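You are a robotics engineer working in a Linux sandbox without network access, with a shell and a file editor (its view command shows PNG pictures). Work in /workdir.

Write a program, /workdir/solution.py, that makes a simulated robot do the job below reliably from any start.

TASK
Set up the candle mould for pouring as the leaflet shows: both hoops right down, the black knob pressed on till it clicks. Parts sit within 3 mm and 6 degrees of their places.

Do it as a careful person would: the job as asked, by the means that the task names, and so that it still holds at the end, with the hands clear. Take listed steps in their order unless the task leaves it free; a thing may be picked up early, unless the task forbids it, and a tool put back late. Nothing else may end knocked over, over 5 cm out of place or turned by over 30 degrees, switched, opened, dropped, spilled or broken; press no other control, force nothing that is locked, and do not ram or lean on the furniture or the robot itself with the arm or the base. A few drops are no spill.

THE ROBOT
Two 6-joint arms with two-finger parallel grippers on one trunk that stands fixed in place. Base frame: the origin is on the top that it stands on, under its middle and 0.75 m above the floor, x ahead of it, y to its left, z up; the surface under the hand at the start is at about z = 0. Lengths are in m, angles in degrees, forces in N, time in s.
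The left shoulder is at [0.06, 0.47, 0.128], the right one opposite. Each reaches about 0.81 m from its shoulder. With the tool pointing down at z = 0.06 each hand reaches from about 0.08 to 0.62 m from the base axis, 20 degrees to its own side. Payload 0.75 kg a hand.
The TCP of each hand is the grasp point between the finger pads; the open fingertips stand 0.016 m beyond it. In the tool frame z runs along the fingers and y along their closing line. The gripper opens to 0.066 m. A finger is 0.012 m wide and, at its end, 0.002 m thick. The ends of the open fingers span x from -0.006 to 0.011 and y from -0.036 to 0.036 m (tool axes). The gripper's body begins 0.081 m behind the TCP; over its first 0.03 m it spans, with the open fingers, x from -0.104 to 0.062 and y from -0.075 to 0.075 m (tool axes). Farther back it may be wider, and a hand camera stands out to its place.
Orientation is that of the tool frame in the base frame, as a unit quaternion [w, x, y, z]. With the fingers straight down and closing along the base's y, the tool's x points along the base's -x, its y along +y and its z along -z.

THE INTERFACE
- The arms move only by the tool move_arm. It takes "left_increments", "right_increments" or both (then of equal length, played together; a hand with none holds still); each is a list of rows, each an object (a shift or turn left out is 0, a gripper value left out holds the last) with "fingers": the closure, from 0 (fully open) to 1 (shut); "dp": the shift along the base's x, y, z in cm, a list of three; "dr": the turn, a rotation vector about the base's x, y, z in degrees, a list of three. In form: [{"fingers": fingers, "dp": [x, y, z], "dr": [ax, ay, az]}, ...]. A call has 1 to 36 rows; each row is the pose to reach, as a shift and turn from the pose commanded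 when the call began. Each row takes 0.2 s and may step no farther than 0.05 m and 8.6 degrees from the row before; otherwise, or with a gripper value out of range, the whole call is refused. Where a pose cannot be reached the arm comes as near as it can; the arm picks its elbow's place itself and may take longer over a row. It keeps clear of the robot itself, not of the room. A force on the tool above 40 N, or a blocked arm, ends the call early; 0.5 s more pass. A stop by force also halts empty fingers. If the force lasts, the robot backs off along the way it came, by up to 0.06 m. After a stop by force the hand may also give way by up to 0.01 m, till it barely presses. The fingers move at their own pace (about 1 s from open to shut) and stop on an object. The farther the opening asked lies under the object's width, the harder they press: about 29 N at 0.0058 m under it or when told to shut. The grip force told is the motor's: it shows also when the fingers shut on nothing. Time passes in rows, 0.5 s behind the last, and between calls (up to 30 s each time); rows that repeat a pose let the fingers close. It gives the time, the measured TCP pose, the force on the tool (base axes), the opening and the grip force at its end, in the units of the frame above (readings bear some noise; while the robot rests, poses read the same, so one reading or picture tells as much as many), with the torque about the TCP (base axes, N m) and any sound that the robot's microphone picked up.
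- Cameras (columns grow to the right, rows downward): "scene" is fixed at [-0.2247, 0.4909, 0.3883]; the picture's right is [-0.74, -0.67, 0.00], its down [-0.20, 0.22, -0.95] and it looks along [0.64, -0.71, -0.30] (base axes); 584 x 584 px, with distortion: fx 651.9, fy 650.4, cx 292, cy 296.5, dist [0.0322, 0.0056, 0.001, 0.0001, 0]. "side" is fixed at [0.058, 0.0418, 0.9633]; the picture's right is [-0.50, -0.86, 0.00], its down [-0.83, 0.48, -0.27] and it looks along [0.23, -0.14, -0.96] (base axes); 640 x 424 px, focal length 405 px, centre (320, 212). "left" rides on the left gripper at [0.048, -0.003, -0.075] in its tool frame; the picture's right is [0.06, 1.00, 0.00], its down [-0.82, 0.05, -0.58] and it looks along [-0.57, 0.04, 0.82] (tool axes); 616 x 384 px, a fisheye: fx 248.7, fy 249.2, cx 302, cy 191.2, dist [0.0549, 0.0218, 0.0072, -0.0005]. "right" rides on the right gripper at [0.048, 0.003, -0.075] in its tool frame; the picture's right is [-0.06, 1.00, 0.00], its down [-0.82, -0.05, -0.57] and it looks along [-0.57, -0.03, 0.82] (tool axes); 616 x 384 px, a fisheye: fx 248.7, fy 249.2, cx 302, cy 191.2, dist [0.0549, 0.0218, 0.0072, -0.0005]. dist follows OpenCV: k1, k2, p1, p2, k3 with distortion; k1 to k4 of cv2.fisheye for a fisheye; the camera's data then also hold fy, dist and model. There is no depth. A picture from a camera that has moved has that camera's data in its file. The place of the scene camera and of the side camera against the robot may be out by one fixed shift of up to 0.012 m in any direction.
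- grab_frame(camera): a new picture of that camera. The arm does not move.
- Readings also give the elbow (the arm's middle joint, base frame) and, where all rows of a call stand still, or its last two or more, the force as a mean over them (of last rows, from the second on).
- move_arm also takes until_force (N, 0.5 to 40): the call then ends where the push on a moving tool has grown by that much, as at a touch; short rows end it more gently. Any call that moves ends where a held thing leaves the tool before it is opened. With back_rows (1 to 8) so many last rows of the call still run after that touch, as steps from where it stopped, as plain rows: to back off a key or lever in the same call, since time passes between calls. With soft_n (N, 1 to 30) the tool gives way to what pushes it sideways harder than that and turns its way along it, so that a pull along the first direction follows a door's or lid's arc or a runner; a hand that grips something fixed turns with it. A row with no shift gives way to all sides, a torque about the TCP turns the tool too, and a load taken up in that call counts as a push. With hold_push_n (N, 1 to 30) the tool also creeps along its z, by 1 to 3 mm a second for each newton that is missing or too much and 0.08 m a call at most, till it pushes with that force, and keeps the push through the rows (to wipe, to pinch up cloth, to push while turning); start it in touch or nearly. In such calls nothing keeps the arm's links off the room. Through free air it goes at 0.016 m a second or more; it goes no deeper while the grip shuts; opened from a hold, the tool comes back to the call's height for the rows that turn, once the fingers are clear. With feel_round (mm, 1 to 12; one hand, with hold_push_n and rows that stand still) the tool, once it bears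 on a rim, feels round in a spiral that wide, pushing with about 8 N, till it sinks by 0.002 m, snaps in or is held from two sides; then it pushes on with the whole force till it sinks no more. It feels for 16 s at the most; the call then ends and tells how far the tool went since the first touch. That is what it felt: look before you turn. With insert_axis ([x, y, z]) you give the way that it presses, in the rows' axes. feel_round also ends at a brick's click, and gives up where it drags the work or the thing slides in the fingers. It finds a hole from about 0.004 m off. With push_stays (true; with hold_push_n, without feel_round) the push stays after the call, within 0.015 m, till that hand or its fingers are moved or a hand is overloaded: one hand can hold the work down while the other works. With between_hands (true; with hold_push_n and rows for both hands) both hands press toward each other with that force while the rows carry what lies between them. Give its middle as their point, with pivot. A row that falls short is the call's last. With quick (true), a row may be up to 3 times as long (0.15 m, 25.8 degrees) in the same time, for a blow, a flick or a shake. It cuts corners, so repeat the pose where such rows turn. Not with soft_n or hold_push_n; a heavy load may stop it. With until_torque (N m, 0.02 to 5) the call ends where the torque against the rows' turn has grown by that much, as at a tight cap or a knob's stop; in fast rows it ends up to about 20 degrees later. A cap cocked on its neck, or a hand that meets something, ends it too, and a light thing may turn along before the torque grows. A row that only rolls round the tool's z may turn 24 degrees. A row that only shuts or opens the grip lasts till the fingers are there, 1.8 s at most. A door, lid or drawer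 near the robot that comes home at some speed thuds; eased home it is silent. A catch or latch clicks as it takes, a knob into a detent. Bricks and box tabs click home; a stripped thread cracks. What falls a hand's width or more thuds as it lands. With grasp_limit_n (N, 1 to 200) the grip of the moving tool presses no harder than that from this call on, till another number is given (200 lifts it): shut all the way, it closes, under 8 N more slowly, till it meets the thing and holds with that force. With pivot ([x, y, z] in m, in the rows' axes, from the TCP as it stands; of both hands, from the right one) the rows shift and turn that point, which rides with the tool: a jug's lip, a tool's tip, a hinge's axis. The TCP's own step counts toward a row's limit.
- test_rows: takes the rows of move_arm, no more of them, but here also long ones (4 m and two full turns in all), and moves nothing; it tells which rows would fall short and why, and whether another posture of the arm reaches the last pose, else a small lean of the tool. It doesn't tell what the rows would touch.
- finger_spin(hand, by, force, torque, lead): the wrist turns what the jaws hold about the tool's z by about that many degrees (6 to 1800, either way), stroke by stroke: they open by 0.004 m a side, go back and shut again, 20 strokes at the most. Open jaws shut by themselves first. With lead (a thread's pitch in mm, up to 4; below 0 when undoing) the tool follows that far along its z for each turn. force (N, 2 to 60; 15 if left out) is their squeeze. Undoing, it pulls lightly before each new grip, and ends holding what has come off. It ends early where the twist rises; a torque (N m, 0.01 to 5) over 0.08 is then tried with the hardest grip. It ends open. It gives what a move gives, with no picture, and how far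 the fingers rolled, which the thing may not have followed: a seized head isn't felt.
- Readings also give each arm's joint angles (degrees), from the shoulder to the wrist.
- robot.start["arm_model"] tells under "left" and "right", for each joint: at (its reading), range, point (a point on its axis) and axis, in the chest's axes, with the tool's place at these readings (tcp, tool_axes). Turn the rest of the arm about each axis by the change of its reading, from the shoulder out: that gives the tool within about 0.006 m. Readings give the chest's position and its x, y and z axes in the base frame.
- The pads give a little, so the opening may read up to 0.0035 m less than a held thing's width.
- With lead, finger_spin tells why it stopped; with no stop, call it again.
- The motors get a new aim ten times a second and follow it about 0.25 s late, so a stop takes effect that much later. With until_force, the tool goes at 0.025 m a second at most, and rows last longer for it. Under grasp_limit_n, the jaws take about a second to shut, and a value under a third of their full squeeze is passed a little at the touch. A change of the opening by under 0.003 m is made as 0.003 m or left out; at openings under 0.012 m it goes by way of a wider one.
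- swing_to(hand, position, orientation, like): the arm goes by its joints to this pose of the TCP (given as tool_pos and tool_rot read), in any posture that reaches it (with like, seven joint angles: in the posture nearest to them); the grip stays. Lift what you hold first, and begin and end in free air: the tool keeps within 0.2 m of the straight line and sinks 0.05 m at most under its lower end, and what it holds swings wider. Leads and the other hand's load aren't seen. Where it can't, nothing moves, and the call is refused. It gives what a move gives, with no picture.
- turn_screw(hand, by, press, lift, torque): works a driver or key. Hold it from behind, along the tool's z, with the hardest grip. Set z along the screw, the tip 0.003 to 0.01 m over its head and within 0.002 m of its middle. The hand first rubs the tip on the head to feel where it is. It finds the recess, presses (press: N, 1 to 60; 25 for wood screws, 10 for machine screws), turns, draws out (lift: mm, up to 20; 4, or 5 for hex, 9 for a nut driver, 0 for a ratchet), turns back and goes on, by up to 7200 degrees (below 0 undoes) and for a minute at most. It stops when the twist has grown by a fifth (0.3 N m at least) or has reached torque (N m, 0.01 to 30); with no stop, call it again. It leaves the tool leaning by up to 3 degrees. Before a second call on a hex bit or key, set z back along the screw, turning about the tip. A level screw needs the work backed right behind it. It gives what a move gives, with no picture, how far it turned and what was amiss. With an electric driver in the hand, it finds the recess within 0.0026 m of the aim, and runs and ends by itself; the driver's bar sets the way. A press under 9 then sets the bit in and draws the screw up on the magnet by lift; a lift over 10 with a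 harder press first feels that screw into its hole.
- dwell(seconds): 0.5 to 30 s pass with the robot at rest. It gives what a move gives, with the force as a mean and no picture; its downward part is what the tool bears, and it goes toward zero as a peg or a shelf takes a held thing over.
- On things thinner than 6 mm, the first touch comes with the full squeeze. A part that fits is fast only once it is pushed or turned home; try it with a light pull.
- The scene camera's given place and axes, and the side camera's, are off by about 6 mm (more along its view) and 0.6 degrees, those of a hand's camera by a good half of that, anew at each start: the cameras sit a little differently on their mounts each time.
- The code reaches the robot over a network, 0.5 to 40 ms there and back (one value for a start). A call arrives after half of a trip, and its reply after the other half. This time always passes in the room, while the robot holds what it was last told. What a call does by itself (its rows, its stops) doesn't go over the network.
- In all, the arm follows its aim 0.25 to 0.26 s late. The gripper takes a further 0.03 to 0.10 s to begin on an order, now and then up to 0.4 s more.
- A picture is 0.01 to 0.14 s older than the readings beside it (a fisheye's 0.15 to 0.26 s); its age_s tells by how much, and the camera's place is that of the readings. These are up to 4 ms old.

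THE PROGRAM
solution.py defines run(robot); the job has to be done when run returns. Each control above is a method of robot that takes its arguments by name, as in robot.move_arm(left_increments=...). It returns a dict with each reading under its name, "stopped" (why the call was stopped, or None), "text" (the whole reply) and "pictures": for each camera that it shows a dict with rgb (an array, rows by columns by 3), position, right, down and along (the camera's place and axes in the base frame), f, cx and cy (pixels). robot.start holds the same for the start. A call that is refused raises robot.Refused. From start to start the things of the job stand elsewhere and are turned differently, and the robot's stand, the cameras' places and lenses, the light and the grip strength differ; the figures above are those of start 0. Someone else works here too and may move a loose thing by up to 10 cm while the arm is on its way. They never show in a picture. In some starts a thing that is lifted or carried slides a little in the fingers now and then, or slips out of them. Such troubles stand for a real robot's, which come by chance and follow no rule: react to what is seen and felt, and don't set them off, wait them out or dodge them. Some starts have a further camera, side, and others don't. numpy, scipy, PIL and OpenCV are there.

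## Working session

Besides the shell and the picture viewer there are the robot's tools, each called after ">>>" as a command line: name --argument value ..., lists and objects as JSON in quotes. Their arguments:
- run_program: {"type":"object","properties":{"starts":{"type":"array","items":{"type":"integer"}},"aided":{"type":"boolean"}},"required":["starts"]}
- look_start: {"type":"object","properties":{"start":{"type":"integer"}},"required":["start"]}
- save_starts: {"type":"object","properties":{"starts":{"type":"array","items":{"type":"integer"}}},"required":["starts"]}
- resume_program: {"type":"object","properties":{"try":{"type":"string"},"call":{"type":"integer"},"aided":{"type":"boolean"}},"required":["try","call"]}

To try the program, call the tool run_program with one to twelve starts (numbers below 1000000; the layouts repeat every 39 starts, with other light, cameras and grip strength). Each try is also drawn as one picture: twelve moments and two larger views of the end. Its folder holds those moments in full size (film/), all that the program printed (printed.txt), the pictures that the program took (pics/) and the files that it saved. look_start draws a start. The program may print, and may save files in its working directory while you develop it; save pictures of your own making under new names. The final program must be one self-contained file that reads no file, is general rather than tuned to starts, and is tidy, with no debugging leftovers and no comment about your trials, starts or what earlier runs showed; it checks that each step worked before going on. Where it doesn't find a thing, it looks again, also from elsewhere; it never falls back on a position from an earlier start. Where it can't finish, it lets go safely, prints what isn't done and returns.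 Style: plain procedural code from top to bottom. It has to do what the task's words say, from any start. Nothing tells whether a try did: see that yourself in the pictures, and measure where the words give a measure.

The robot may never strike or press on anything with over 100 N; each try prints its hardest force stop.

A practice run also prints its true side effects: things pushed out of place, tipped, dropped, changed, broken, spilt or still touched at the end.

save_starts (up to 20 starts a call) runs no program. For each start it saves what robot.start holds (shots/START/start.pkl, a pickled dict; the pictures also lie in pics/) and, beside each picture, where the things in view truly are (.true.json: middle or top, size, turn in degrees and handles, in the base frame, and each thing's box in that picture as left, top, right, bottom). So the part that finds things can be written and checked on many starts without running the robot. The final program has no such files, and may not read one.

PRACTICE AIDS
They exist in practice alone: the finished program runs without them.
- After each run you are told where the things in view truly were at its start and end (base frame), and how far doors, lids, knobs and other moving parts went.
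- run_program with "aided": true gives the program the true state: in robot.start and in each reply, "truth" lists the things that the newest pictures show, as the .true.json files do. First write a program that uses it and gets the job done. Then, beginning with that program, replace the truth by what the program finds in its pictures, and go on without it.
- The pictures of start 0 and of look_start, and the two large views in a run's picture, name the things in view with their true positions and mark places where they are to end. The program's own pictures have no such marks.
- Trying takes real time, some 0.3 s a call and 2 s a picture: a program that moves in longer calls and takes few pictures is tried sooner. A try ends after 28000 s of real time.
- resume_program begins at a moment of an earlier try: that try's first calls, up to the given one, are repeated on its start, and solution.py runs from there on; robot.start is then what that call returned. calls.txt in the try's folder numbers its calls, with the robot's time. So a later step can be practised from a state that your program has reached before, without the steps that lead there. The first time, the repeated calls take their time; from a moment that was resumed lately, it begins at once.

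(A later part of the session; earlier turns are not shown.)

```bash
cd /workdir; ls; wc -l src/*.py; cat build.sh; cat src/a_shapes.py src/b_vision.py
```

```text
build.sh
dev
pics
runs
shots
solution.py
src
start0
  241 src/a_shapes.py
  264 src/b_vision.py
  342 src/c_arms.py
  105 src/d_find.py
  267 src/e_plan.py
  277 src/f_do.py
   13 src/x_run.py
    4 src/x_survey.py
   49 src/z_dev.py
 1562 total
#!/bin/bash
cd /workdir; cat src/[a-w]_*.py src/${1:-x_run}.py src/z_dev.py > solution.py
"""Assemble the candle mould: pin, two halves, both hoops, collar, bar and knob.

All places are in the board's frame: the origin is on the table under the middle of the
mould base, x points away from the robot, y to its left and z up.  Shapes are given in mm,
everything else in metres and radians.
"""
import cv2
import numpy as np
from scipy.spatial import ConvexHull, cKDTree
from scipy.spatial.transform import Rotation

MM = 0.001
DEG = np.pi / 180
UP = np.array([0.0, 0.0, 1.0])


# ---------------------------------------------------------------- geometry

def rx(a):
    return np.array([[1, 0, 0], [0, np.cos(a), -np.sin(a)], [0, np.sin(a), np.cos(a)]])


def ry(a):
    return np.array([[np.cos(a), 0, np.sin(a)], [0, 1, 0], [-np.sin(a), 0, np.cos(a)]])


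def rz(a):
    return np.array([[np.cos(a), -np.sin(a), 0], [np.sin(a), np.cos(a), 0], [0, 0, 1]])


def turn(vector):
    return Rotation.from_rotvec(vector).as_matrix()


def rotvec(R):
    return Rotation.from_matrix(R).as_rotvec()


def norm(v):
    return np.linalg.norm(v, axis=-1)


def wrap(angle):
    return (angle + np.pi) % (2 * np.pi) - np.pi


def hull(points, tone, lines=()):
    """A convex solid; lines are those of its edges that show in a picture."""
    points = np.array(points, float) * MM
    mid = points.mean(0)
    return dict(planes=np.unique(ConvexHull(points).equations.round(9), axis=0), tone=tone,
                lines=list(np.array(lines, float) * MM), mid=mid, size=norm(points - mid).max())


def box(x0, x1, y0, y1, z0, z1, tone, lines=None):
    corners = [(x, y, z) for x in (x0, x1) for y in (y0, y1) for z in (z0, z1)]
    if lines is None:
        lines = [(corners[i], corners[i | b]) for i in range(8) for b in (1, 2, 4) if not i & b]
    return hull(corners, tone, lines)


def lathe(profile, tone, at=(0, 0), half=False):
    """A solid of revolution from (radius, height) pairs; a half one lies on the side of +x."""
    P = np.array(profile, float) * MM
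    low, high = P[:, 1].min(), P[:, 1].max()
    at = np.r_[at, 0] * MM
    lines = [np.array([(0, s * a[0], a[1]), (0, s * b[0], b[1])])
             for s in (-1, 1) for a, b in zip(P, np.roll(P, -1, 0)) if half]
    return dict(profile=P, lines=lines, tone=tone, at=at, half=half,
                mid=at + UP * (low + high) / 2, size=np.hypot(P[:, 0].max(), (high - low) / 2))


def body(solids, p=(0, 0, 0), R=np.eye(3)):
    return dict(solids=solids, p=np.array(p, float), R=np.array(R, float))


def world(b, X):
    return np.asarray(X) @ b["R"].T + b["p"]


def local(b, X):
    return (np.asarray(X) - b["p"]) @ b["R"]


def carried(frame, b):
    """The body b, given in the frame's axes, in the board's."""
    return dict(b, p=world(frame, b["p"]), R=frame["R"] @ b["R"])


def relative(frame, b):
    """The body b, given in the board's axes, in the frame's."""
    return dict(b, p=local(frame, b["p"]), R=frame["R"].T @ b["R"])


def lathe_hits(s, o, d):
    o = o - s["at"]
    P, Q = s["profile"], np.roll(s["profile"], -1, 0)
    dx, dy, dz = d[:, 0:1], d[:, 1:2], d[:, 2:3] + 1e-12
    flat = P[:, 1] == Q[:, 1]
    t = (P[flat, 1] - o[2]) / dz
    r = np.hypot(o[0] + t * dx, o[1] + t * dy)
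    hits = [np.where((r - P[flat, 0]) * (r - Q[flat, 0]) <= 0, t, np.inf)]
    walls = ~flat & (P[:, 0] + Q[:, 0] > 0)
    A, B = P[walls], Q[walls]
    slope = (B[:, 0] - A[:, 0]) / (B[:, 1] - A[:, 1])
    r0 = A[:, 0] + slope * (o[2] - A[:, 1])
    a = dx * dx + dy * dy - (slope * dz) ** 2 + 1e-15
    b = o[0] * dx + o[1] * dy - r0 * slope * dz
    disc = b * b - a * (o[0] ** 2 + o[1] ** 2 - r0 * r0)
    for sign in (-1, 1):
        t = (-b + sign * np.sqrt(np.maximum(disc, 0))) / a
        z = o[2] + t * dz
        hits.append(np.where((disc >= 0) & ((z - A[:, 1]) * (z - B[:, 1]) <= 0), t, np.inf))
    t = np.hstack(hits)
    t[t <= 0] = np.inf
    if s["half"]:
        t[o[0] + np.minimum(t, 9) * dx < 0] = np.inf
        cut = -o[0] / (dx + 1e-12)
        r, z = np.abs(o[1] + cut * dy), o[2] + cut * dz
        crossed = ((A[:, 1] > z) != (B[:, 1] > z)) & (r < A[:, 0] + slope * (z - A[:, 1]))
        inside = crossed.sum(1, keepdims=True) % 2 == 1
        t = np.hstack([t, np.where(inside & (cut > 0), cut, np.inf)])
    return t.min(1)


def hull_hits(s, o, d):
    n, c = s["planes"][:, :3], s["planes"][:, 3]
    facing = d @ n.T
    t = -(n @ o + c) / np.where(facing == 0, 1e-12, facing)
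    enter = np.where(facing < 0, t, 0).max(1)
    leave = np.where(facing >= 0, t, np.inf).min(1)
    return np.where(enter <= leave, enter, np.inf)


def cast(bodies, eye, rays):
    """How far each ray from the eye goes, and the tone of what it meets."""
    depth = np.full(len(rays), np.inf)
    tone = np.full(len(rays), "", dtype="U8")
    for b in bodies:
        o, d = local(b, eye), rays @ b["R"]
        for s in b["solids"]:
            v = s["mid"] - o
            along = d @ v
            near = np.flatnonzero((v @ v - along ** 2 <= (1.01 * s["size"]) ** 2) & (along > -s["size"]))
            if len(near):
                t = (hull_hits if "planes" in s else lathe_hits)(s, o, d[near])
                first = t < depth[near]
                depth[near[first]], tone[near[first]] = t[first], s["tone"]
    return depth, tone


def outline(b, eye, step):
    """Points and tangents along a body's edges and silhouettes, a viewing angle of step apart."""
    o = local(b, eye)
    points, tangents = [], []
    for s in b["solids"]:
        lines = list(s["lines"])
        gap = step * max(norm(s["mid"] - o), 0.05)
        if "profile" in s:
            e = o - s["at"]
            for (r, z), (r1, z1) in zip(s["profile"], np.roll(s["profile"], -1, 0)):
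                if r > 0:
                    n = max(8, int(2 * np.pi * r / gap))
                    a = (np.arange(n) + 0.5) * 2 * np.pi / n
                    a = a[np.cos(a) > 0] if s["half"] else a
                    points.append(np.c_[r * np.cos(a), r * np.sin(a), 0 * a + z] + s["at"])
                    tangents.append(np.c_[-np.sin(a), np.cos(a), 0 * a])
                if z1 > z and r + r1 > 0:
                    c = (r + (r1 - r) / (z1 - z) * (e[2] - z)) / (norm(e[:2]) + 1e-9)
                    for side in (-1, 1) if abs(c) < 1 else ():
                        a = np.arctan2(e[1], e[0]) + side * np.arccos(c)
                        u = np.array([np.cos(a), np.sin(a)])
                        if u[0] > 0 or not s["half"]:
                            lines.append(np.array([np.r_[r * u, z], np.r_[r1 * u, z1]]) + s["at"])
        for A, B in lines:
            length = norm(B - A)
            n = int(length / gap + 0.5)
            if n:
                points.append(A + np.outer((np.arange(n) + 0.5) / n, B - A))
                tangents.append(np.tile((B - A) / length, (n, 1)))
    return np.vstack(points), np.vstack(tangents)


# ---------------------------------------------------------------- the kit's shapes

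MAT = 9 * MM
MAT_X, MAT_Y = (-148.5, 189), (-379, 379)
STANDS = [(70, 130, 24, 24, 21), (50, -225, 9, 12, 16)]
PEGS = [(-40, 138, 8.8, 18.8), (-40, 223, 8.8, 18.8), (70, 230, 2.3, 15), (50, -225, 2.8, 22)]


def loop(corners, z):
    return [((*a, z), (*b, z)) for a, b in zip(corners, corners[1:] + corners[:1])]


def board_solids():
    rim = [(MAT_X[i], MAT_Y[j]) for i, j in ((0, 0), (1, 0), (1, 1), (0, 1))]
    solids = [box(*MAT_X, *MAT_Y, 8.5, 8.8, "green", loop(rim, 9.4))]
    for sx, sy in ((1, 1), (1, -1), (-1, 1), (-1, -1)):
        bracket = [(sx * x, sy * y) for x, y in ((61, 61), (33, 61), (33, 53), (53, 53), (53, 33), (61, 33))]
        lines = loop(bracket, 9.4) + loop(bracket, 15) + [((*c, 9.4), (*c, 15)) for c in bracket]
        solids.append(box(sx * 33, sx * 61, sy * 53, sy * 61, 9.4, 15, "wood", lines))
        solids.append(box(sx * 53, sx * 61, sy * 33, sy * 61, 9.4, 15, "wood", []))
    solids += [box(x - w, x + w, y - d, y + d, 9.4, top, "wood") for x, y, w, d, top in STANDS]
    solids += [lathe([(0, 9.4), (r, 9.4), (r, top), (0, top)], "wood", (x, y)) for x, y, r, top in PEGS]
    return solids


BOARD = board_solids()
BASE = [box(-52, 52, -52, 52, 9.4, 25, "black"),
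        lathe([(23.8, 25), (31, 25), (31, 35), (25, 35), (23.8, 33)], "black"),
        lathe([(0, 25), (4.1, 25), (0, 25.01)], "hole")]
SHAPES = {
    "pin": [lathe([(0, 0), (3.55, 0), (3.55, 10), (17.3, 10), (17.3, 14), (15.5, 16), (3, 16),
                   (3, 154.5), (1.5, 156), (0, 156)], "steel")],
    "half": [lathe([(18, 0), (23, 0), (23, 60), (21, 62), (21, 100), (18, 100)], "steel", half=True)],
    "red": [lathe([(24.8, 0), (28.4, 0), (28.4, 16), (24.8, 16), (23.4, 14.2), (23.4, 1.8)], "red")],
    "blue": [lathe([(22.9, 0), (26.5, 0), (26.5, 16), (22.9, 16), (21.5, 14.2), (21.5, 1.8)], "blue")],
    "collar": [lathe([(23, 0), (26, 0), (26, 12), (29, 28), (25.3, 28), (18, 12.5), (18, 12),
                      (21.5, 12), (21.5, 1.5)], "white")],
    "bar": [lathe([(4.5, 0), (8, 0), (8, 14), (4.5, 14), (3.4, 12.5), (3.4, 1.5)], "brass"),
            box(7.4, 33, -6, 6, 0, 6, "brass"), box(-33, -7.4, -6, 6, 0, 6, "brass")],
    "knob": [lathe([(0, 0), (9.9, 0), (9.9, 18), (7, 21), (0, 21)], "black")],
}

# One finger in the tool's axes, with y counted outward from its tip.
FINGER_EDGES = np.array([[(11.0, -0.2, 15.15), (-0.9, -0.2, 15.4)], [(-0.9, -0.2, 15.4), (-26.9, 7.0, -56.9)],
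                         [(20.45, 26.7, -42.4), (10.0, 2.8, 11.05)], [(23.25, 8.65, -42.2), (24.5, 17.5, -42.9)],
                         [(13.55, 6.7, -46.8), (18.7, 7.35, -52.3)], [(14.6, 7.7, -55.9), (-2.4, 7.2, -56.1)],
                         [(1.1, 2.2, -5.8), (-18.3, 7.5, -59.4)]])
FINGER_HULLS = [np.array([(11.3, -0.4, 15.6), (-1, -0.4, 15.6), (11.3, 2, 15.6), (-1, 2, 15.6), (20, 4.5, -42),
                          (21, 27, -42.4), (-27.2, 6.7, -57), (-27.2, 27, -57)]),
                np.array([(x, y, z) for x, z in ((20, -38), (25.5, -43), (27.5, -52), (22, -66), (22, -90),
                                                 (-27, -90), (-27, -58), (0, -40)) for y in (6, 30)])]
FINGERS = {side: [hull(points * [1, side, 1], "finger") for points in FINGER_HULLS] for side in (-1, 1)}


def finger_bodies(tool, opening):
    return [body(FINGERS[side], world(tool, [0, side * opening / 2, 0]), tool["R"]) for side in (-1, 1)]


# ---------------------------------------------------------------- pictures

def project(cam, X):
    Y = local(cam, X)
    r = np.hypot(Y[..., 0], Y[..., 1]) + 1e-12
    t = np.arctan2(r, Y[..., 2])
    t2, k = np.minimum(t, 1.5) ** 2, cam["dist"]
    scale = t * (1 + t2 * (k[0] + t2 * (k[1] + t2 * (k[2] + t2 * k[3])))) / r
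    return Y[..., :2] * scale[..., None] * cam["focal"] + cam["centre"]


def rays_of(cam, uv):
    xy = (uv - cam["centre"]) / cam["focal"]
    d, k = norm(xy) + 1e-12, cam["dist"]
    t = d
    for _ in range(12):
        t2 = t * t
        t = 0.5 * t + 0.5 * d / (1 + t2 * (k[0] + t2 * (k[1] + t2 * (k[2] + t2 * k[3]))))
    return np.concatenate([xy * (np.sin(t) / d)[..., None], np.cos(t)[..., None]], -1) @ cam["R"].T


def in_view(cam, uv):
    return ((uv > 4) & (uv < cam["size"] - 5)).all(-1) & (norm(uv - cam["centre"]) < 295)


def sample(image, uv):
    flat = uv.reshape(-1, 2).astype(np.float32)
    grid = np.vstack([flat, np.zeros((1024 - len(flat) % 1024, 2), np.float32)]).reshape(-1, 1024, 2)
    out = cv2.remap(image, grid, None, cv2.INTER_LINEAR, borderMode=cv2.BORDER_REPLICATE)
    return out.reshape((-1,) + image.shape[2:])[:len(flat)].reshape(uv.shape[:-1] + image.shape[2:])


def blur(image, sigma):
    return cv2.GaussianBlur(image.astype(np.float32), (0, 0), sigma)


def greenness(img):
    """1 on the mat and 0 elsewhere."""
    r, g, b = img.transpose(2, 0, 1)
    excess = np.minimum(g - r, 1.5 * (g - b)) / (g + 15)
    usual = np.median(excess[excess > 0.1]) if (excess > 0.1).sum() > 500 else 0.2
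    return np.clip((excess / usual - 0.2) / 0.6, 0, 1).astype(np.float32)


def own_fingers(cam):
    return [carried(cam, finger) for finger in cam["fingers"]]


def select(edges, keep):
    return {key: value[keep] for key, value in edges.items()}


def seen_edges(cam, b, others, spacing=3.0):
    """The points of a body's edges that this camera sees, with the tones expected on both sides."""
    X, T = outline(b, cam["p"], spacing / cam["focal"][0])
    scene = [b] + others + own_fingers(cam)
    sight = world(b, X) - cam["p"]
    keep = np.flatnonzero(in_view(cam, project(cam, world(b, X))))
    distance = norm(sight[keep])
    keep = keep[cast(scene, cam["p"], sight[keep] / distance[:, None])[0] > distance - 0.3 * MM]
    X, T = X[keep], T[keep]
    uv = project(cam, world(b, X))
    along = project(cam, world(b, X + 1e-5 * T)) - uv
    across = along[:, ::-1] * [-1, 1] / (norm(along)[:, None] + 1e-12)
    tone = cast(scene, cam["p"], rays_of(cam, np.vstack([uv - across, uv + across])))[1].reshape(2, -1).T
    to_green = (tone[:, 1] == "green").astype(float) - (tone[:, 0] == "green")
    return select(dict(X=X, uv=uv, across=across, tone=tone, to_green=to_green), (tone != "finger").all(1))


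def colour_steps(cam, edges, reach):
    """The three strongest colour steps across each edge point: their offsets (px) and strengths."""
    s = np.arange(-reach - 1, reach + 1.01, 0.5)
    n = edges["across"]
    line = edges["uv"][:, None] + s[None, :, None] * n[:, None]
    profile = np.mean([sample(cam["img"], line + k * n[:, None, ::-1] * [1, -1]) for k in (-1, 0, 1)], 0)
    step = norm(profile[:, 2:] - profile[:, :-2])
    a, b, c = step[:, :-2], step[:, 1:-1], step[:, 2:]
    peak = np.where((b >= a) & (b > c), b, 0)
    i, k = np.arange(len(n))[:, None], np.argsort(-peak, axis=1)[:, :3]
    offset = s[2:-2][k] + 0.25 * (a - c)[i, k] / np.minimum((a - 2 * b + c)[i, k], -1e-6)
    return np.where(peak[i, k] > 0, offset, 99), peak[i, k] / (3 + 0.04 * profile.mean((1, 2))[:, None])


def green_steps(cam, edges, reach):
    """As colour_steps, but only steps onto the mat count, and only the expected way round."""
    s = np.arange(-reach - 2, reach + 2.01)
    profile = sample(cam["green"], edges["uv"][:, None] + s[None, :, None] * edges["across"][:, None])
    step = (profile[:, 2:] - profile[:, :-2]) * edges["to_green"][:, None]
    a, b, c = step[:, :-2], step[:, 1:-1], step[:, 2:]
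    peak = np.where((b >= a) & (b > c) & (b > 0.2), b, 0)
    k = np.argsort(-peak, axis=1)[:, :3]
    strength = np.take_along_axis(peak, k, 1)
    return np.where(strength > 0, s[2:-2][k], 99), 4 * strength


def match(moved, offset, strength, scale):
    """Pair each edge point with its likeliest step: the distance left and a weight."""
    left = moved[:, None] - offset
    weight = np.minimum(strength / 2, 1) ** 2 / (1 + (left / scale) ** 2) ** 2
    i, k = np.arange(len(left)), weight.argmax(1)
    return left[i, k], weight[i, k]


COARSE = [(green_steps, 20, 8), (green_steps, 12, 4), (green_steps, 6, 2)]
NEAR = [(colour_steps, 8, 3)]
FINE = [(colour_steps, 4, 1.5), (colour_steps, 3, 0.8), (colour_steps, 2, 0.8)]


def spread(turns, shifts, axes=np.eye(3)):
    """A pose's covariance from its spread about (degrees) and along (mm) three axes."""
    both = np.kron(np.eye(2), axes)
    return both @ np.diag(np.r_[np.ones(3) * turns * DEG, np.ones(3) * shifts * MM] ** 2) @ both.T


def refine(cams, b, others, cov, stages, pivot=np.zeros(3), prior=None):
    """Fit a body's pose to the edges in the pictures; cov is the prior's, about the body's point pivot."""
    b, prior, info = dict(b), prior or b, np.linalg.inv(cov)
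    for finder, reach, scale in stages:
        found = []
        for cam in cams:
            edges = seen_edges(cam, b, others)
            if finder is green_steps:
                edges = select(edges, edges["to_green"] != 0)
            if len(edges["uv"]):
                found.append((cam, edges, *finder(cam, edges, reach)))
        for _ in range(4):
            centre = world(b, pivot)
            H, weights = info.copy(), np.zeros(0)
            g = info @ np.r_[rotvec(b["R"] @ prior["R"].T), centre - world(prior, pivot)]
            for cam, edges, offset, strength in found:
                W = world(b, edges["X"])
                uv = project(cam, W)
                D = np.stack([((project(cam, W + 1e-5 * a) - uv) * edges["across"]).sum(1) for a in np.eye(3)], 1)
                J = 1e5 * np.c_[np.cross(W - centre, D), D] / max(scale, 1)
                left, weight = match(((uv - edges["uv"]) * edges["across"]).sum(1), offset, strength, scale)
                H += J.T @ (J * weight[:, None])
                g += J.T @ (weight * left) / max(scale, 1)
                weights = np.r_[weights, weight]
            step = -np.linalg.solve(H, g)
            b["R"] = turn(step[:3]) @ b["R"]
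            b["p"] = centre + step[3:] - b["R"] @ pivot
    return dict(b, cov=np.linalg.inv(H), support=weights.sum(), fit=weights.sum() / (len(weights) + 5))


def grain(cam):
    """At each pixel, the direction of the colour step (as a doubled angle), of length 1 where it is clear."""
    if "grain" not in cam:
        img = blur(cam["img"], 0.7)
        gy, gx = np.gradient(img, axis=(0, 1))
        field = np.dstack([(gx * gx - gy * gy).sum(2), 2 * (gx * gy).sum(2)])
        field /= (norm(field) + (2 + 0.02 * img.mean(2)) ** 2)[..., None]
        cam["grain"] = blur(field, 0.6)
    return cam["grain"]


def lattice(*axes):
    return np.stack(np.meshgrid(*axes, indexing="ij"), -1).reshape(-1, len(axes))


def span(reach, step):
    return np.arange(-int(reach / step), int(reach / step) + 1) * step


def best_shift(cams, b, others, pivot, turns, shifts):
    """The body, turned about a point and shifted in that one of these ways which lays it best on the edges."""
    score = np.zeros((len(turns), len(shifts)))
    for cam in cams:
        edges = seen_edges(cam, b, others, 5.0)
        nx, ny = edges["across"].T
        for i, R in enumerate(turn(turns)):
            uv = project(cam, (world(b, edges["X"]) - pivot) @ R.T + pivot + shifts[:, None])
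            score[i] += (sample(grain(cam), uv) * np.c_[nx * nx - ny * ny, 2 * nx * ny]).sum((1, 2))
    i, k = np.unravel_index(score.argmax(), score.shape)
    return dict(b, R=turn(turns[i]) @ b["R"], p=turn(turns[i]) @ (b["p"] - pivot) + pivot + shifts[k])


def finger_points(opening, count):
    """Points on both fingers' edges, and the edges' directions; the far ones show only when well open."""
    edges = FINGER_EDGES[:count] * MM
    X = np.vstack([A + np.outer(np.linspace(0.08, 0.92, int(norm(B - A) / (1.2 * MM))), B - A) for A, B in edges])
    T = np.vstack([np.tile(B - A, (int(norm(B - A) / (1.2 * MM)), 1)) for A, B in edges])
    X = X + [0, opening / 2, 0]
    return np.vstack([X, X * [1, -1, 1]]), np.vstack([T, T * [1, -1, 1]])


def fit_mount(cams, mount):
    """Where the camera truly sits on its hand, from the open fingers' edges: its offset and covariance."""
    def pixels(X, x):
        return project(dict(cams[0], R=turn(x[:3]) @ mount["R"], p=mount["p"] + x[3:]), X)

    def edges_at(count, x):
        X, T = finger_points(np.mean([cam["opening"] for cam in cams]), count)
        along = pixels(X + 1e-4 * T, x) - pixels(X, x)
        return dict(X=X, uv=pixels(X, x), across=along[:, ::-1] * [-1, 1] / norm(along)[:, None])

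    dark = blur(np.mean([np.log(cam["img"].max(2) + 10) for cam in cams], 0), 2.0)
    edges = edges_at(3, np.zeros(6))
    outward = edges["across"] * np.repeat([3, -3], len(edges["X"]) // 2)[:, None]
    steps = np.arange(-10, 10.1, 1.25) * MM
    shifts = np.stack(np.meshgrid(steps, steps, steps), -1).reshape(-1, 1, 3)
    uv = pixels(edges["X"] - shifts, np.zeros(6))
    contrast = np.clip(sample(dark, uv + outward) - sample(dark, uv - outward), -0.6, 0.6)
    x = np.r_[0, 0, 0, shifts[(contrast * in_view(cams[0], uv)).sum(1).argmax(), 0]]
    info = np.linalg.inv(spread(0.3, 4))
    for reach, scale in [(6, 2.5)] * 3 + [(4, 1.3)] * 3 + [(3, 0.8)] * 3:
        edges = edges_at(len(FINGER_EDGES), x)
        J = 1e6 * np.array([((pixels(edges["X"], x + 1e-6 * a) - edges["uv"]) * edges["across"]).sum(1)
                            for a in np.eye(6)]).T
        H, g = info.copy(), info @ x
        for cam in cams:
            left, weight = match(np.zeros(len(J)), *colour_steps(cam, edges, reach), scale)
            weight = weight * in_view(cam, edges["uv"]) / len(cams)
            H += J.T @ (J * weight[:, None])
            g += J.T @ (weight * left)
        x = x - np.linalg.solve(H, g)
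    return x, np.linalg.inv(H)


def best_turn(cam, b, pivot):
    """The body, turned about a point by up to 8 degrees so that its outline best matches the mat's."""
    edges = seen_edges(cam, b, [], 5.0)
    edges = select(edges, edges["to_green"] != 0)
    W = world(b, edges["X"])
    moves = np.stack([1e4 * (project(cam, W + 1e-4 * np.cross(a, W - pivot)) - edges["uv"]) for a in np.eye(3)])
    angles = np.arange(-8, 8.1, 0.8) * DEG
    turns = np.stack(np.meshgrid(angles, angles, angles), -1).reshape(-1, 3)
    uv = edges["uv"] + np.tensordot(turns, moves, 1)
    green, side = blur(cam["green"], 2.0), 3 * edges["across"] * edges["to_green"][:, None]
    R = turn(turns[(sample(green, uv + side) - sample(green, uv - side)).sum(1).argmax()])
    return dict(b, R=R @ b["R"], p=pivot + R @ (b["p"] - pivot))


def plan_view(cam, image, grid, z):
    """The image as it falls on a level plane, and where that plane is in sight."""
    uv = project(cam, np.dstack([grid, np.full(grid.shape[:2], z)]))
    return sample(image, uv), in_view(cam, uv) & (sample(free_of_fingers(cam), uv) > 0.99)


def free_of_fingers(cam):
    if "free" not in cam:
        height, width = cam["green"].shape
        uv = np.stack(np.meshgrid(np.arange(0.0, width, 4), np.arange(0.0, height, 4)), -1) + 1.5
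        free = np.isinf(cast(own_fingers(cam), cam["p"], rays_of(cam, uv).reshape(-1, 3))[0])
        free = cv2.erode(free.reshape(uv.shape[:2]).astype(np.float32), np.ones((3, 3)))
        cam["free"] = cv2.resize(free, (width, height))
    return cam["free"]


def ground_grid(centre, half_x, half_y, step):
    xs, ys = np.arange(-half_x, half_x, step), np.arange(-half_y, half_y, step)
    return np.stack(np.meshgrid(centre[0] + xs, centre[1] + ys, indexing="ij"), -1)


def spot_base(cam):
    """The likeliest place of the base, a square that is not green with mat all round it, and its score."""
    grid = ground_grid(cam["p"], 0.35, 0.4, 4 * MM)
    green, seen = plan_view(cam, cam["green"], grid, 18 * MM)
    value = ((2 * green - 1) * seen).astype(np.float32)
    inner, gap, outer = (cv2.boxFilter(value, -1, (n, n), normalize=False) for n in (25, 31, 41))
    score = (outer - gap) / (41 ** 2 - 31 ** 2) - inner / 25 ** 2
    best = np.unravel_index(score.argmax(), score.shape)
    return grid[best], score[best]
```

```bash
cd /workdir; cat src/c_arms.py src/d_find.py
```

```text
# ---------------------------------------------------------------- the arms

HANDS = ("left", "right")
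SHOULDER = {"left": np.array([0.06, 0.47, 0.128]), "right": np.array([0.06, -0.47, 0.128])}
JOINT_SIGN = {"left": np.array([-1, 1, 1, -1, 1, -1]), "right": np.ones(6)}
UPPER_ARM, FOREARM, WRIST_TO_TCP = np.array([0.05955, 0, 0.3]), 0.3, 0.1997
WRIST_TO_TOOL = np.array([[0, 0, 1.0], [0, 1, 0], [-1, 0, 0]])
LOWEST, HIGHEST = np.array([-120, -95, 10, -165, 8, -168]) * DEG, np.array([120, 66, 172, 165, 122, 168]) * DEG
FULL_OPENING = 0.066

ARM = {hand: {} for hand in HANDS}
SCENE = {}
PARTS = {}
LAST_SEEN = {}


def chain(q):
    """The tool's pose seen from the shoulder, with each joint's axis and a point on it."""
    waist = rz(q[0])
    upper = waist @ ry(q[1])
    fore = upper @ ry(q[2] - np.pi / 2)
    rolled = fore @ rx(q[3])
    hand = rolled @ ry(q[4]) @ rx(q[5])
    elbow = upper @ UPPER_ARM
    wrist = elbow + FOREARM * fore[:, 0]
    return dict(p=wrist + WRIST_TO_TCP * hand[:, 0], R=hand @ WRIST_TO_TOOL,
                axes=np.array([UP, waist[:, 1], waist[:, 1], fore[:, 0], rolled[:, 1], hand[:, 0]]),
                points=np.array([0 * UP, 0 * UP, elbow, wrist, wrist, wrist]))


def jacobian(links, point):
    """How the joints turn (first three rows) and shift a point that rides with the tool."""
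    return np.c_[links["axes"], np.cross(links["axes"], point - links["points"])].T


def joints_for(p, R):
    """The joint angles for a tool pose seen from the shoulder; None where it is out of reach."""
    wrist = p - WRIST_TO_TCP * R[:, 2]
    d, upper = norm(wrist), norm(UPPER_ARM)
    if not 0.05 < d < upper + FOREARM:
        return None
    rise = np.arctan2(wrist[2], norm(wrist[:2])) + np.arccos((upper ** 2 + d * d - FOREARM ** 2) / (2 * upper * d))
    bend = np.arccos((upper ** 2 + FOREARM ** 2 - d * d) / (2 * upper * FOREARM))
    waist = np.arctan2(wrist[1], wrist[0])
    shoulder = np.pi / 2 - rise - np.arctan2(UPPER_ARM[0], UPPER_ARM[2])
    elbow = 1.5 * np.pi - shoulder - rise - bend
    M = (rz(waist) @ ry(shoulder + elbow - np.pi / 2)).T @ R @ WRIST_TO_TOOL.T
    return np.array([waist, shoulder, elbow, np.arctan2(M[1, 0], -M[2, 0]),
                     np.arccos(np.clip(M[0, 0], -1, 1)), np.arctan2(M[0, 1], M[0, 2])])


def upright(yaw, tilt=0.0):
    """Fingers down and the camera looking along yaw; tilt swings the fingers that way too."""
    return rz(yaw) @ ry(-tilt) @ np.diag([-1.0, 1.0, -1.0])


def sag(q):
    """How far gravity draws each joint from its aim."""
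    links = chain(q)
    elbow, wrist = links["points"][2:4]
    masses = [(elbow / 2, 0.8, 2), ((elbow + wrist) / 2, 0.75, 3), (wrist + 0.09 * links["R"][:, 2], 0.9, 6)]
    torque = sum(-9.81 * mass * jacobian(links, centre)[5] * (np.arange(6) < n) for centre, mass, n in masses)
    return 0.153 * DEG * torque


def heed(reply):
    """Take up a reply's readings; the joint angles are sharpened with the tool's pose."""
    for hand in HANDS:
        w, x, y, z = reply[hand + "_tool_rot"]
        p, R = reply[hand + "_tool_pos"] - SHOULDER[hand], Rotation.from_quat([x, y, z, w]).as_matrix()
        q = np.delete(reply[hand + "_joint angles"], 2) * DEG * JOINT_SIGN[hand]
        links = chain(q)
        weight = 1 / np.repeat([6e-4, 5e-5, 8e-4], [3, 3, 6])
        A = np.vstack([jacobian(links, links["p"]), np.eye(6)]) * weight[:, None]
        b = np.r_[rotvec(R @ links["R"].T), p - links["p"], np.zeros(6)] * weight
        ARM[hand].update(q=q + np.linalg.lstsq(A, b, rcond=None)[0], opening=reply[hand + "_opening"])
    SCENE["heard"] += reply["text"].partition("heard:")[2].split("\n")[0]
    return reply


def wake(robot):
    """Set up each arm as the readings have it, before anything is known of the board."""
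    PARTS.clear()
    LAST_SEEN.clear()
    SCENE.update(board=body(BOARD), base=body(BASE), heard="")
    heed(robot.start)
    for hand in HANDS:
        arm, picture, model = ARM[hand], robot.start["pictures"][hand], robot.start["arm_model"][hand]
        tool = dict(p=np.array(robot.start[hand + "_tool_pos"]), R=np.array(model["tool_axes"]).T)
        mount = relative(tool, dict(p=picture["position"], R=picture_axes(picture)))
        arm.update(mount=dict(p=mount["p"], R=turn(rotvec(mount["R"]))), holds=None, shots=[], lens=lens_of(picture),
                   errors=np.r_[np.zeros(6), SHOULDER[hand], np.zeros(6)],
                   aim=chain(arm["q"] - 0.8 * sag(arm["q"])), bias=np.zeros(6),
                   friction=np.array([0.27, 0.2, 0.25, 0.08, 0.1, 0.33]) * DEG)


def lens_of(picture):
    return dict(focal=np.array([picture["f"], picture["fy"]]), centre=np.array([picture["cx"], picture["cy"]]),
                dist=picture["dist"], size=np.array(picture["rgb"].shape[1::-1]))


def picture_axes(picture):
    return np.array([picture["right"], picture["down"], picture["along"]], float).T


# An arm's errors are: six joint offsets, its shoulder's place, and its camera's turn and shift on the mount.

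def tool_at(errors, q):
    links = chain(q + errors[:6])
    return dict(p=links["p"] + errors[6:9], R=links["R"])


def tool_of(hand):
    return tool_at(ARM[hand]["errors"], ARM[hand]["q"])


def camera_at(arm, errors, q):
    mount = dict(p=arm["mount"]["p"] + errors[12:], R=turn(errors[9:12]) @ arm["mount"]["R"])
    return carried(tool_at(errors, q), mount)


def camera_jacobian(arm, q):
    errors = arm["errors"]
    links, J = chain(q + errors[:6]), np.zeros((6, 15))
    J[:, :6] = jacobian(links, camera_at(arm, errors, q)["p"] - errors[6:9])
    J[3:, 6:9] = np.eye(3)
    J[:, 9:] = np.kron(np.eye(2), links["R"])
    return J


def pose_camera(cam, errors):
    """Set the picture's pose, and that of the fingers in it, by the arm's errors."""
    cam.update(camera_at(ARM[cam["hand"]], errors, cam["q"]))
    cam["tool"] = tool_at(errors, cam["q"])
    cam["fingers"] = [relative(cam, f) for f in finger_bodies(cam["tool"], cam["opening"])]
    return cam


def photograph(robot, hand):
    arm, picture = ARM[hand], robot.grab_frame(camera=hand)["pictures"][hand]
    img = blur(picture["rgb"], 0.6)
    cam = dict(lens_of(picture), hand=hand, q=arm["q"], opening=arm["opening"], img=img, green=greenness(img))
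    return pose_camera(cam, arm["errors"])


def calibrate(arm):
    """Fit the arm's errors to its pictures of the board; those taken near its present pose count most."""
    here = chain(arm["shots"][-1]["q"])
    for _ in range(3):
        H = arm["prior_info"].copy()
        g = H @ (arm["prior"] - arm["errors"])
        for shot in arm["shots"]:
            there, cam = chain(shot["q"]), camera_at(arm, arm["errors"], shot["q"])
            far = min(3, norm(there["p"] - here["p"]) / 0.05 + norm(rotvec(there["R"] @ here["R"].T)))
            info = np.linalg.inv(shot["cov"] + spread(0.04, 0.2) * (1 + far) ** 2)
            miss = np.r_[rotvec(shot["R"] @ cam["R"].T), shot["p"] - cam["p"]]
            info /= 1 + miss @ info @ miss / 25 * (len(arm["shots"]) > 3)
            J = camera_jacobian(arm, shot["q"])
            H += J.T @ info @ J
            g += J.T @ info @ miss
        arm["errors"] = arm["errors"] + np.linalg.solve(H, g)
    arm["cov"] = np.linalg.inv(H)


def things(cam=None, without=None):
    """The loose parts as last seen; a held one rides with the tool of the picture, if it is that hand's."""
    out = [part for name, part in PARTS.items() if name != without]
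    for hand, arm in ARM.items():
        if arm["holds"] and arm["holds"]["name"] != without:
            out.append(carried(cam["tool"] if cam and cam["hand"] == hand else tool_of(hand), arm["holds"]))
    return out


def register(cam, guess=None):
    """Match the board in a picture and learn the arm's errors from it.  True if it matched."""
    arm = ARM[cam["hand"]]
    pose_camera(cam, arm["errors"])
    J = camera_jacobian(arm, cam["q"])
    cov = 9 * J @ arm["cov"] @ J.T + spread(0.3, 1.5)
    doubt = np.sqrt(np.trace(cov[:3, :3])) / DEG
    board = start = body(BOARD + BASE)
    if doubt > 6:
        start = best_turn(cam, board, cam["p"]) if guess is None else best_turn(cam, body(BOARD + BASE, guess), guess)
    stages = (COARSE if doubt > 2 else NEAR if doubt > 1 else []) + FINE
    found = refine([cam], start, things(cam), cov, stages, local(start, cam["p"]), start)
    trace("register", cam, found, doubt)
    if found["fit"] < 0.45 or found["support"] < (120 if doubt > 2 else 30):
        return False
    arm["shots"].append(dict(relative(found, dict(p=cam["p"], R=cam["R"])), q=cam["q"], cov=found["cov"]))
    calibrate(arm)
    pose_camera(cam, arm["errors"])
    return True


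def look(robot, hand):
    cam = photograph(robot, hand)
    register(cam)
    return cam


# ---------------------------------------------------------------- moving

def joints_to(hand, pose):
    """The joint readings at which the tool truly has this pose; None where it can't."""
    errors = ARM[hand]["errors"]
    q = joints_for(pose["p"] - errors[6:9], pose["R"])
    if q is None or q[2] < LOWEST[2]:
        return None
    q = wrap(q - errors[:6])
    return q if (q >= LOWEST).all() and (q <= HIGHEST).all() else None


def joint_path(hand, q0, q1, step):
    """Rows from one posture to another, the TCP on a straight line, gentle at both ends."""
    errors = ARM[hand]["errors"][:6]
    a, b = chain(q0 + errors), chain(q1 + errors)
    swing = max(np.abs(q1 - q0).max(), norm(rotvec(b["R"] @ a["R"].T)))
    n = int(np.ceil(1.3 * max(norm(b["p"] - a["p"]) / step, swing / (5 * DEG)) + 0.5))
    path = []
    for t in np.arange(1, n + 1) / n:
        t = 0.5 * t + 0.25 * (1 - np.cos(np.pi * t))
        between = q0 + t * (q1 - q0) + errors
        q = joints_for(a["p"] + t * (b["p"] - a["p"]), chain(between)["R"])
        path.append((between if q is None else between + wrap(q - between)) - errors)
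    return path


def send(robot, hand, aims, fingers=None, **options):
    """Play joint aims as rows, with rows put in between where a step would be too long."""
    arm, poses = ARM[hand], []
    for q in aims:
        last, new = poses[-1] if poses else arm["aim"], chain(q)
        swing = rotvec(new["R"] @ last["R"].T)
        n = int(max(norm(new["p"] - last["p"]) / 0.048, norm(swing) / (8.3 * DEG))) + 1
        poses += [dict(p=last["p"] + t * (new["p"] - last["p"]), R=turn(t * swing) @ last["R"])
                  for t in np.arange(1, n + 1) / n]
    for i in range(0, len(poses), 36):
        rows = [dict(dp=(100 * (pose["p"] - arm["aim"]["p"])).tolist(),
                     dr=(rotvec(pose["R"] @ arm["aim"]["R"].T) / DEG).tolist()) for pose in poses[i:i + 36]]
        if fingers is not None:
            rows = [dict(row, fingers=float(fingers)) for row in rows]
        reply = heed(robot.move_arm(**{hand + "_increments": rows}, **options))
        arm["aim"] = poses[i:i + 36][-1]
        if reply["stopped"]:
            arm["aim"] = chain(arm["q"] - sag(arm["q"]) + arm["bias"])
            break
    return reply


def drive(robot, hand, path, fingers=None, free=True, **options):
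    """Follow joint postures, leading each joint by its sag and friction.  Free moves tune that lead."""
    arm = ARM[hand]
    postures, aims = [arm["q"]] + path, []
    for i, q in enumerate(path):
        way = np.clip((q - postures[max(0, i - 3)]) / (0.15 * DEG), -1, 1)
        droop = sag(q)
        neutral = q - droop + arm["bias"]
        aims.append(neutral + way * (arm["friction"] + 0.4 * np.abs(droop)))
    reply = send(robot, hand, aims + [aims[-1], aims[-1], neutral], fingers, **options)
    miss = path[-1] - arm["q"]
    if free and not reply["stopped"]:
        miss = np.clip(miss, -0.5 * DEG, 0.5 * DEG) * (np.abs(way) == 1)
        arm["bias"] += 0.12 * miss
        arm["friction"] = np.maximum(0, arm["friction"] + 0.08 * miss * way)
    trace("drive", hand, path[-1], arm["q"], way, reply)
    if reply["stopped"]:
        raise RuntimeError(f"the {hand} arm was stopped: {reply['stopped']}")
    return reply


def go(robot, hand, poses, fingers=None, step=0.035, **options):
    """Take the tool through true poses on straight lines."""
    path = [ARM[hand]["q"]]
    for pose in poses:
        q = joints_to(hand, pose)
        if q is None:
            raise RuntimeError(f"the {hand} hand can't reach {pose['p'].round(3)}")
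        path += joint_path(hand, path[-1], q, step)
    return drive(robot, hand, path[1:], fingers, **options)


def robot_pose(hand, x, y, z, yaw, tilt):
    """A tool pose given in the robot's own frame, with its angles in degrees."""
    return dict(p=np.array([x, y, z]) - SHOULDER[hand] + ARM[hand]["errors"][6:9], R=upright(yaw * DEG, tilt * DEG))


# ---------------------------------------------------------------- getting to know the board

SURVEY = {"right": [(0.30, -0.19, 0.26, 0, 0), (0.26, -0.13, 0.25, 15, -20), (0.38, -0.15, 0.27, -5, 14),
                    (0.38, -0.38, 0.25, 5, 14), (0.25, -0.33, 0.25, -10, -20), (0.33, -0.28, 0.25, 80, -10)],
          "left": [(0.31, 0.06, 0.25, -25, 0), (0.23, 0.04, 0.24, -10, -16), (0.25, 0.17, 0.24, 5, -20),
                   (0.38, 0.12, 0.25, 10, 14), (0.33, 0.16, 0.24, -85, -5)]}
PARK = {"left": (0.30, 0.42, 0.25, -10, 0), "right": (0.30, -0.50, 0.25, 0, 0)}


def park(robot, hand):
    home = robot_pose(hand, *PARK[hand])
    if norm(tool_of(hand)["p"] - home["p"]) > 0.03:
        go(robot, hand, [home])


def survey(robot, hand):
    cams = []
    for pose in SURVEY[hand]:
        go(robot, hand, [robot_pose(hand, *pose)], fingers=0)
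        cams.append(photograph(robot, hand))
    return cams


def learn_arm(hand, cams, base):
    """Calibrate an arm from its survey; base is the base's rough place in the robot's frame."""
    arm = ARM[hand]
    mount, mount_cov = fit_mount(cams, arm["mount"])
    cov = np.diag(np.r_[np.array([3, 1.5, 1.5, 3, 2, 3]) * DEG, 0.02, 0.02, 0.003, np.zeros(6)] ** 2)
    cov[9:, 9:] = mount_cov + spread(0.05, 0.1)
    prior = np.r_[np.zeros(6), SHOULDER[hand] - np.r_[base, 0], mount]
    arm.update(prior=prior, prior_info=np.linalg.inv(cov), errors=prior, cov=cov, shots=[])
    spots = [spot_base(pose_camera(cam, prior)) for cam in cams]
    waiting = sorted(range(len(cams)), key=lambda i: -spots[i][1])
    for _ in range(2):
        for i in list(waiting):
            guess = np.r_[spots[i][0], 0] if not arm["shots"] and spots[i][1] > 1 else None
            if register(cams[i], guess):
                waiting.remove(i)
    if len(arm["shots"]) < 2:
        raise RuntimeError(f"the {hand} camera doesn't find the board")
    for cam in cams:
        pose_camera(cam, arm["errors"])


def get_bearings(robot):
    """Photograph the board with both hands and calibrate both arms on it."""
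    park(robot, "left")
    cams = survey(robot, "right")
    park(robot, "right")
    left_cams = survey(robot, "left")
    park(robot, "left")
    learn_arm("right", cams, max((spot_base(cam) for cam in cams), key=lambda spot: spot[1])[0])
    learn_arm("left", left_cams, (SHOULDER["right"] - ARM["right"]["errors"][6:9])[:2])
    return cams + left_cams


# ---------------------------------------------------------------- finding the parts

KINDS = {"pin": "pin", "first half": "half", "second half": "half", "large hoop": "red", "small hoop": "blue",
         "collar": "collar", "bar": "bar", "knob": "knob"}
MAT_COLOUR = np.array([0.92, 1.12, 0.96])
CELL = 1.5 * MM


def ramp(value, low, high):
    return np.clip((value - low) / (high - low), 0, 1).astype(np.float32)


def likeness(cam, kind):
    """How much each pixel looks like a part of this kind, with the mat as the standard of colour."""
    if "looks" not in cam:
        mat = cam["img"][cam["green"] > 0.9]
        img = cam["img"] * MAT_COLOUR / (np.median(mat, axis=0) if len(mat) > 500 else 110 * MAT_COLOUR)
        r, g, b = img.transpose(2, 0, 1) + 0.02
        light, tint = img.mean(2).astype(np.float32), np.ptp(img, axis=2) / (img.max(2) + 0.05)
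        grey = ramp(tint, 0.3, 0.15)
        ridge = cv2.morphologyEx(light, cv2.MORPH_TOPHAT, np.ones((13, 13))) / (light + 0.1)
        cam["looks"] = dict(red=ramp(1 - np.maximum(g, b) / r, 0.3, 0.45),
                            blue=ramp(np.minimum(1 - r / b, 2 * (1 - g / b)), 0.2, 0.4),
                            collar=grey * ramp(light, 0.9, 1.4),
                            bar=ramp(1 - b / g, 0.3, 0.5) * ramp(g / r, 0.55, 0.68) * ramp(g / r, 1.05, 0.95),
                            knob=ramp(light, 0.85, 0.6) * (1 - cam["green"]),
                            half=grey * ramp(ridge, 0.08, 0.3),
                            pin=grey * (1 - cam["green"]) * ramp(light, 0.6, 0.9))
    return cam["looks"][kind]


def stencil(kind, yaw):
    """What a standing part covers from above, less a margin round it, and the height of that outline."""
    x, y = (ground_grid((0, 0), 43.5 * MM, 43.5 * MM + CELL, CELL)[:59, :59] / MM @ rz(yaw)[:2, :2]).transpose(2, 0, 1)
    r = np.hypot(x, y)
    if kind == "bar":
        inside, around, z = (abs(x) < 32) & (abs(y) < 5), (abs(x) < 42) & (abs(y) > 11) & (abs(y) < 17), 17
    elif kind == "half":
        inside, z = (abs(r - 19.5) < 1.6) & (x > 0), 109
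        around = ((abs(abs(r - 19.5) - 5.5) < 1.5) & (x > 0)) | ((abs(r - 19.5) < 1.6) & (x < -3))
    else:
        low, high, z = dict(red=(23, 29, 21), blue=(21, 27, 21), collar=(21, 29, 33), knob=(0, 9, 22), pin=(5, 15, 24))[kind]
        inside, around = (r >= low) & (r < high), ((r > high + 5) & (r < high + 11)) | (r < low - 10)
    return (inside / inside.sum() - around / around.sum()).astype(np.float32), z * MM


def on_mat(spots, margin):
    low, high = np.array([MAT_X, MAT_Y]).T * MM
    return ((spots > low - margin) & (spots < high + margin)).all(-1)


def candidates(cams, kind, count):
    """The places and yaws where the pictures best agree with the part's stencil."""
    grid = ground_grid((0.02, 0), 0.27, 0.48, CELL)
    yaws = np.arange(0, 360 if kind == "half" else 180 if kind == "bar" else 1, 12) * DEG
    total, seen = 0, 0
    for cam in cams:
        view, sight = plan_view(cam, likeness(cam, kind), grid, stencil(kind, 0)[1])
        weight = sight * ramp(norm(grid - cam["p"][:2]) / cam["p"][2], 1.5, 0.5)
        total, seen = total + view * weight, seen + weight
    merged = (total / (seen + 0.1)).astype(np.float32)
    scores = np.array([cv2.filter2D(merged, -1, stencil(kind, yaw)[0]) for yaw in yaws])
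    best, found = scores.max(0) * on_mat(grid, 0.01), []
    trace("plan", kind, merged, best)
    for _ in range(count):
        cell = np.unravel_index(best.argmax(), best.shape)
        yaw = yaws[scores[:, cell[0], cell[1]].argmax()]
        found.append((best[cell], dict(body(SHAPES[kind], np.r_[grid[cell], MAT], rz(yaw)), kind=kind)))
        best[norm(grid - grid[cell]) < 0.025] = -1
    return found


def surroundings(cam=None, without=None):
    return [SCENE["board"], SCENE["base"]] + things(cam, without)


def watching(cams, point, count=3):
    """The pictures that show a point best: near it, and clear of the fingers."""
    def merit(cam):
        uv = project(cam, point + 0.02 * np.array([(1, 0, 0), (-1, 0, 0), (0, 1, 0), (0, -1, 0), (0, 0, 0)]))
        return (in_view(cam, uv) * sample(free_of_fingers(cam), uv)).mean() / norm(point - cam["p"]) ** 2
    return [cam for cam in sorted(cams, key=merit, reverse=True)[:count] if merit(cam) > 0]


def fit_standing(cams, part, name=None):
    tilt, lift = (6, 4) if part["kind"] == "bar" else (0.05, 0.2) if len(cams) > 1 else (0.3, 1.0)
    cams = watching(cams, world(part, part["solids"][0]["mid"]))
    return refine(cams, part, surroundings(None, name), spread([tilt, tilt, 10], [3, 3, lift]), NEAR + FINE)


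def find(cams, name):
    """Search the pictures for a part and note where it is.  True if it was found."""
    PARTS.pop(name, None)
    best, found = 0.17, None
    for score, guess in candidates(cams, KINDS[name], 5):
        if all(norm((guess["p"] - other["p"])[:2]) > 0.02 for other in things() + [SCENE["base"]]):
            part = fit_standing(cams, guess)
            trace("candidate", name, score, part)
            if part["fit"] > 0.33 and score * part["fit"] > best:
                best, found = score * part["fit"], part
    if found:
        PARTS[name] = dict(found, name=name)
    return found is not None
```

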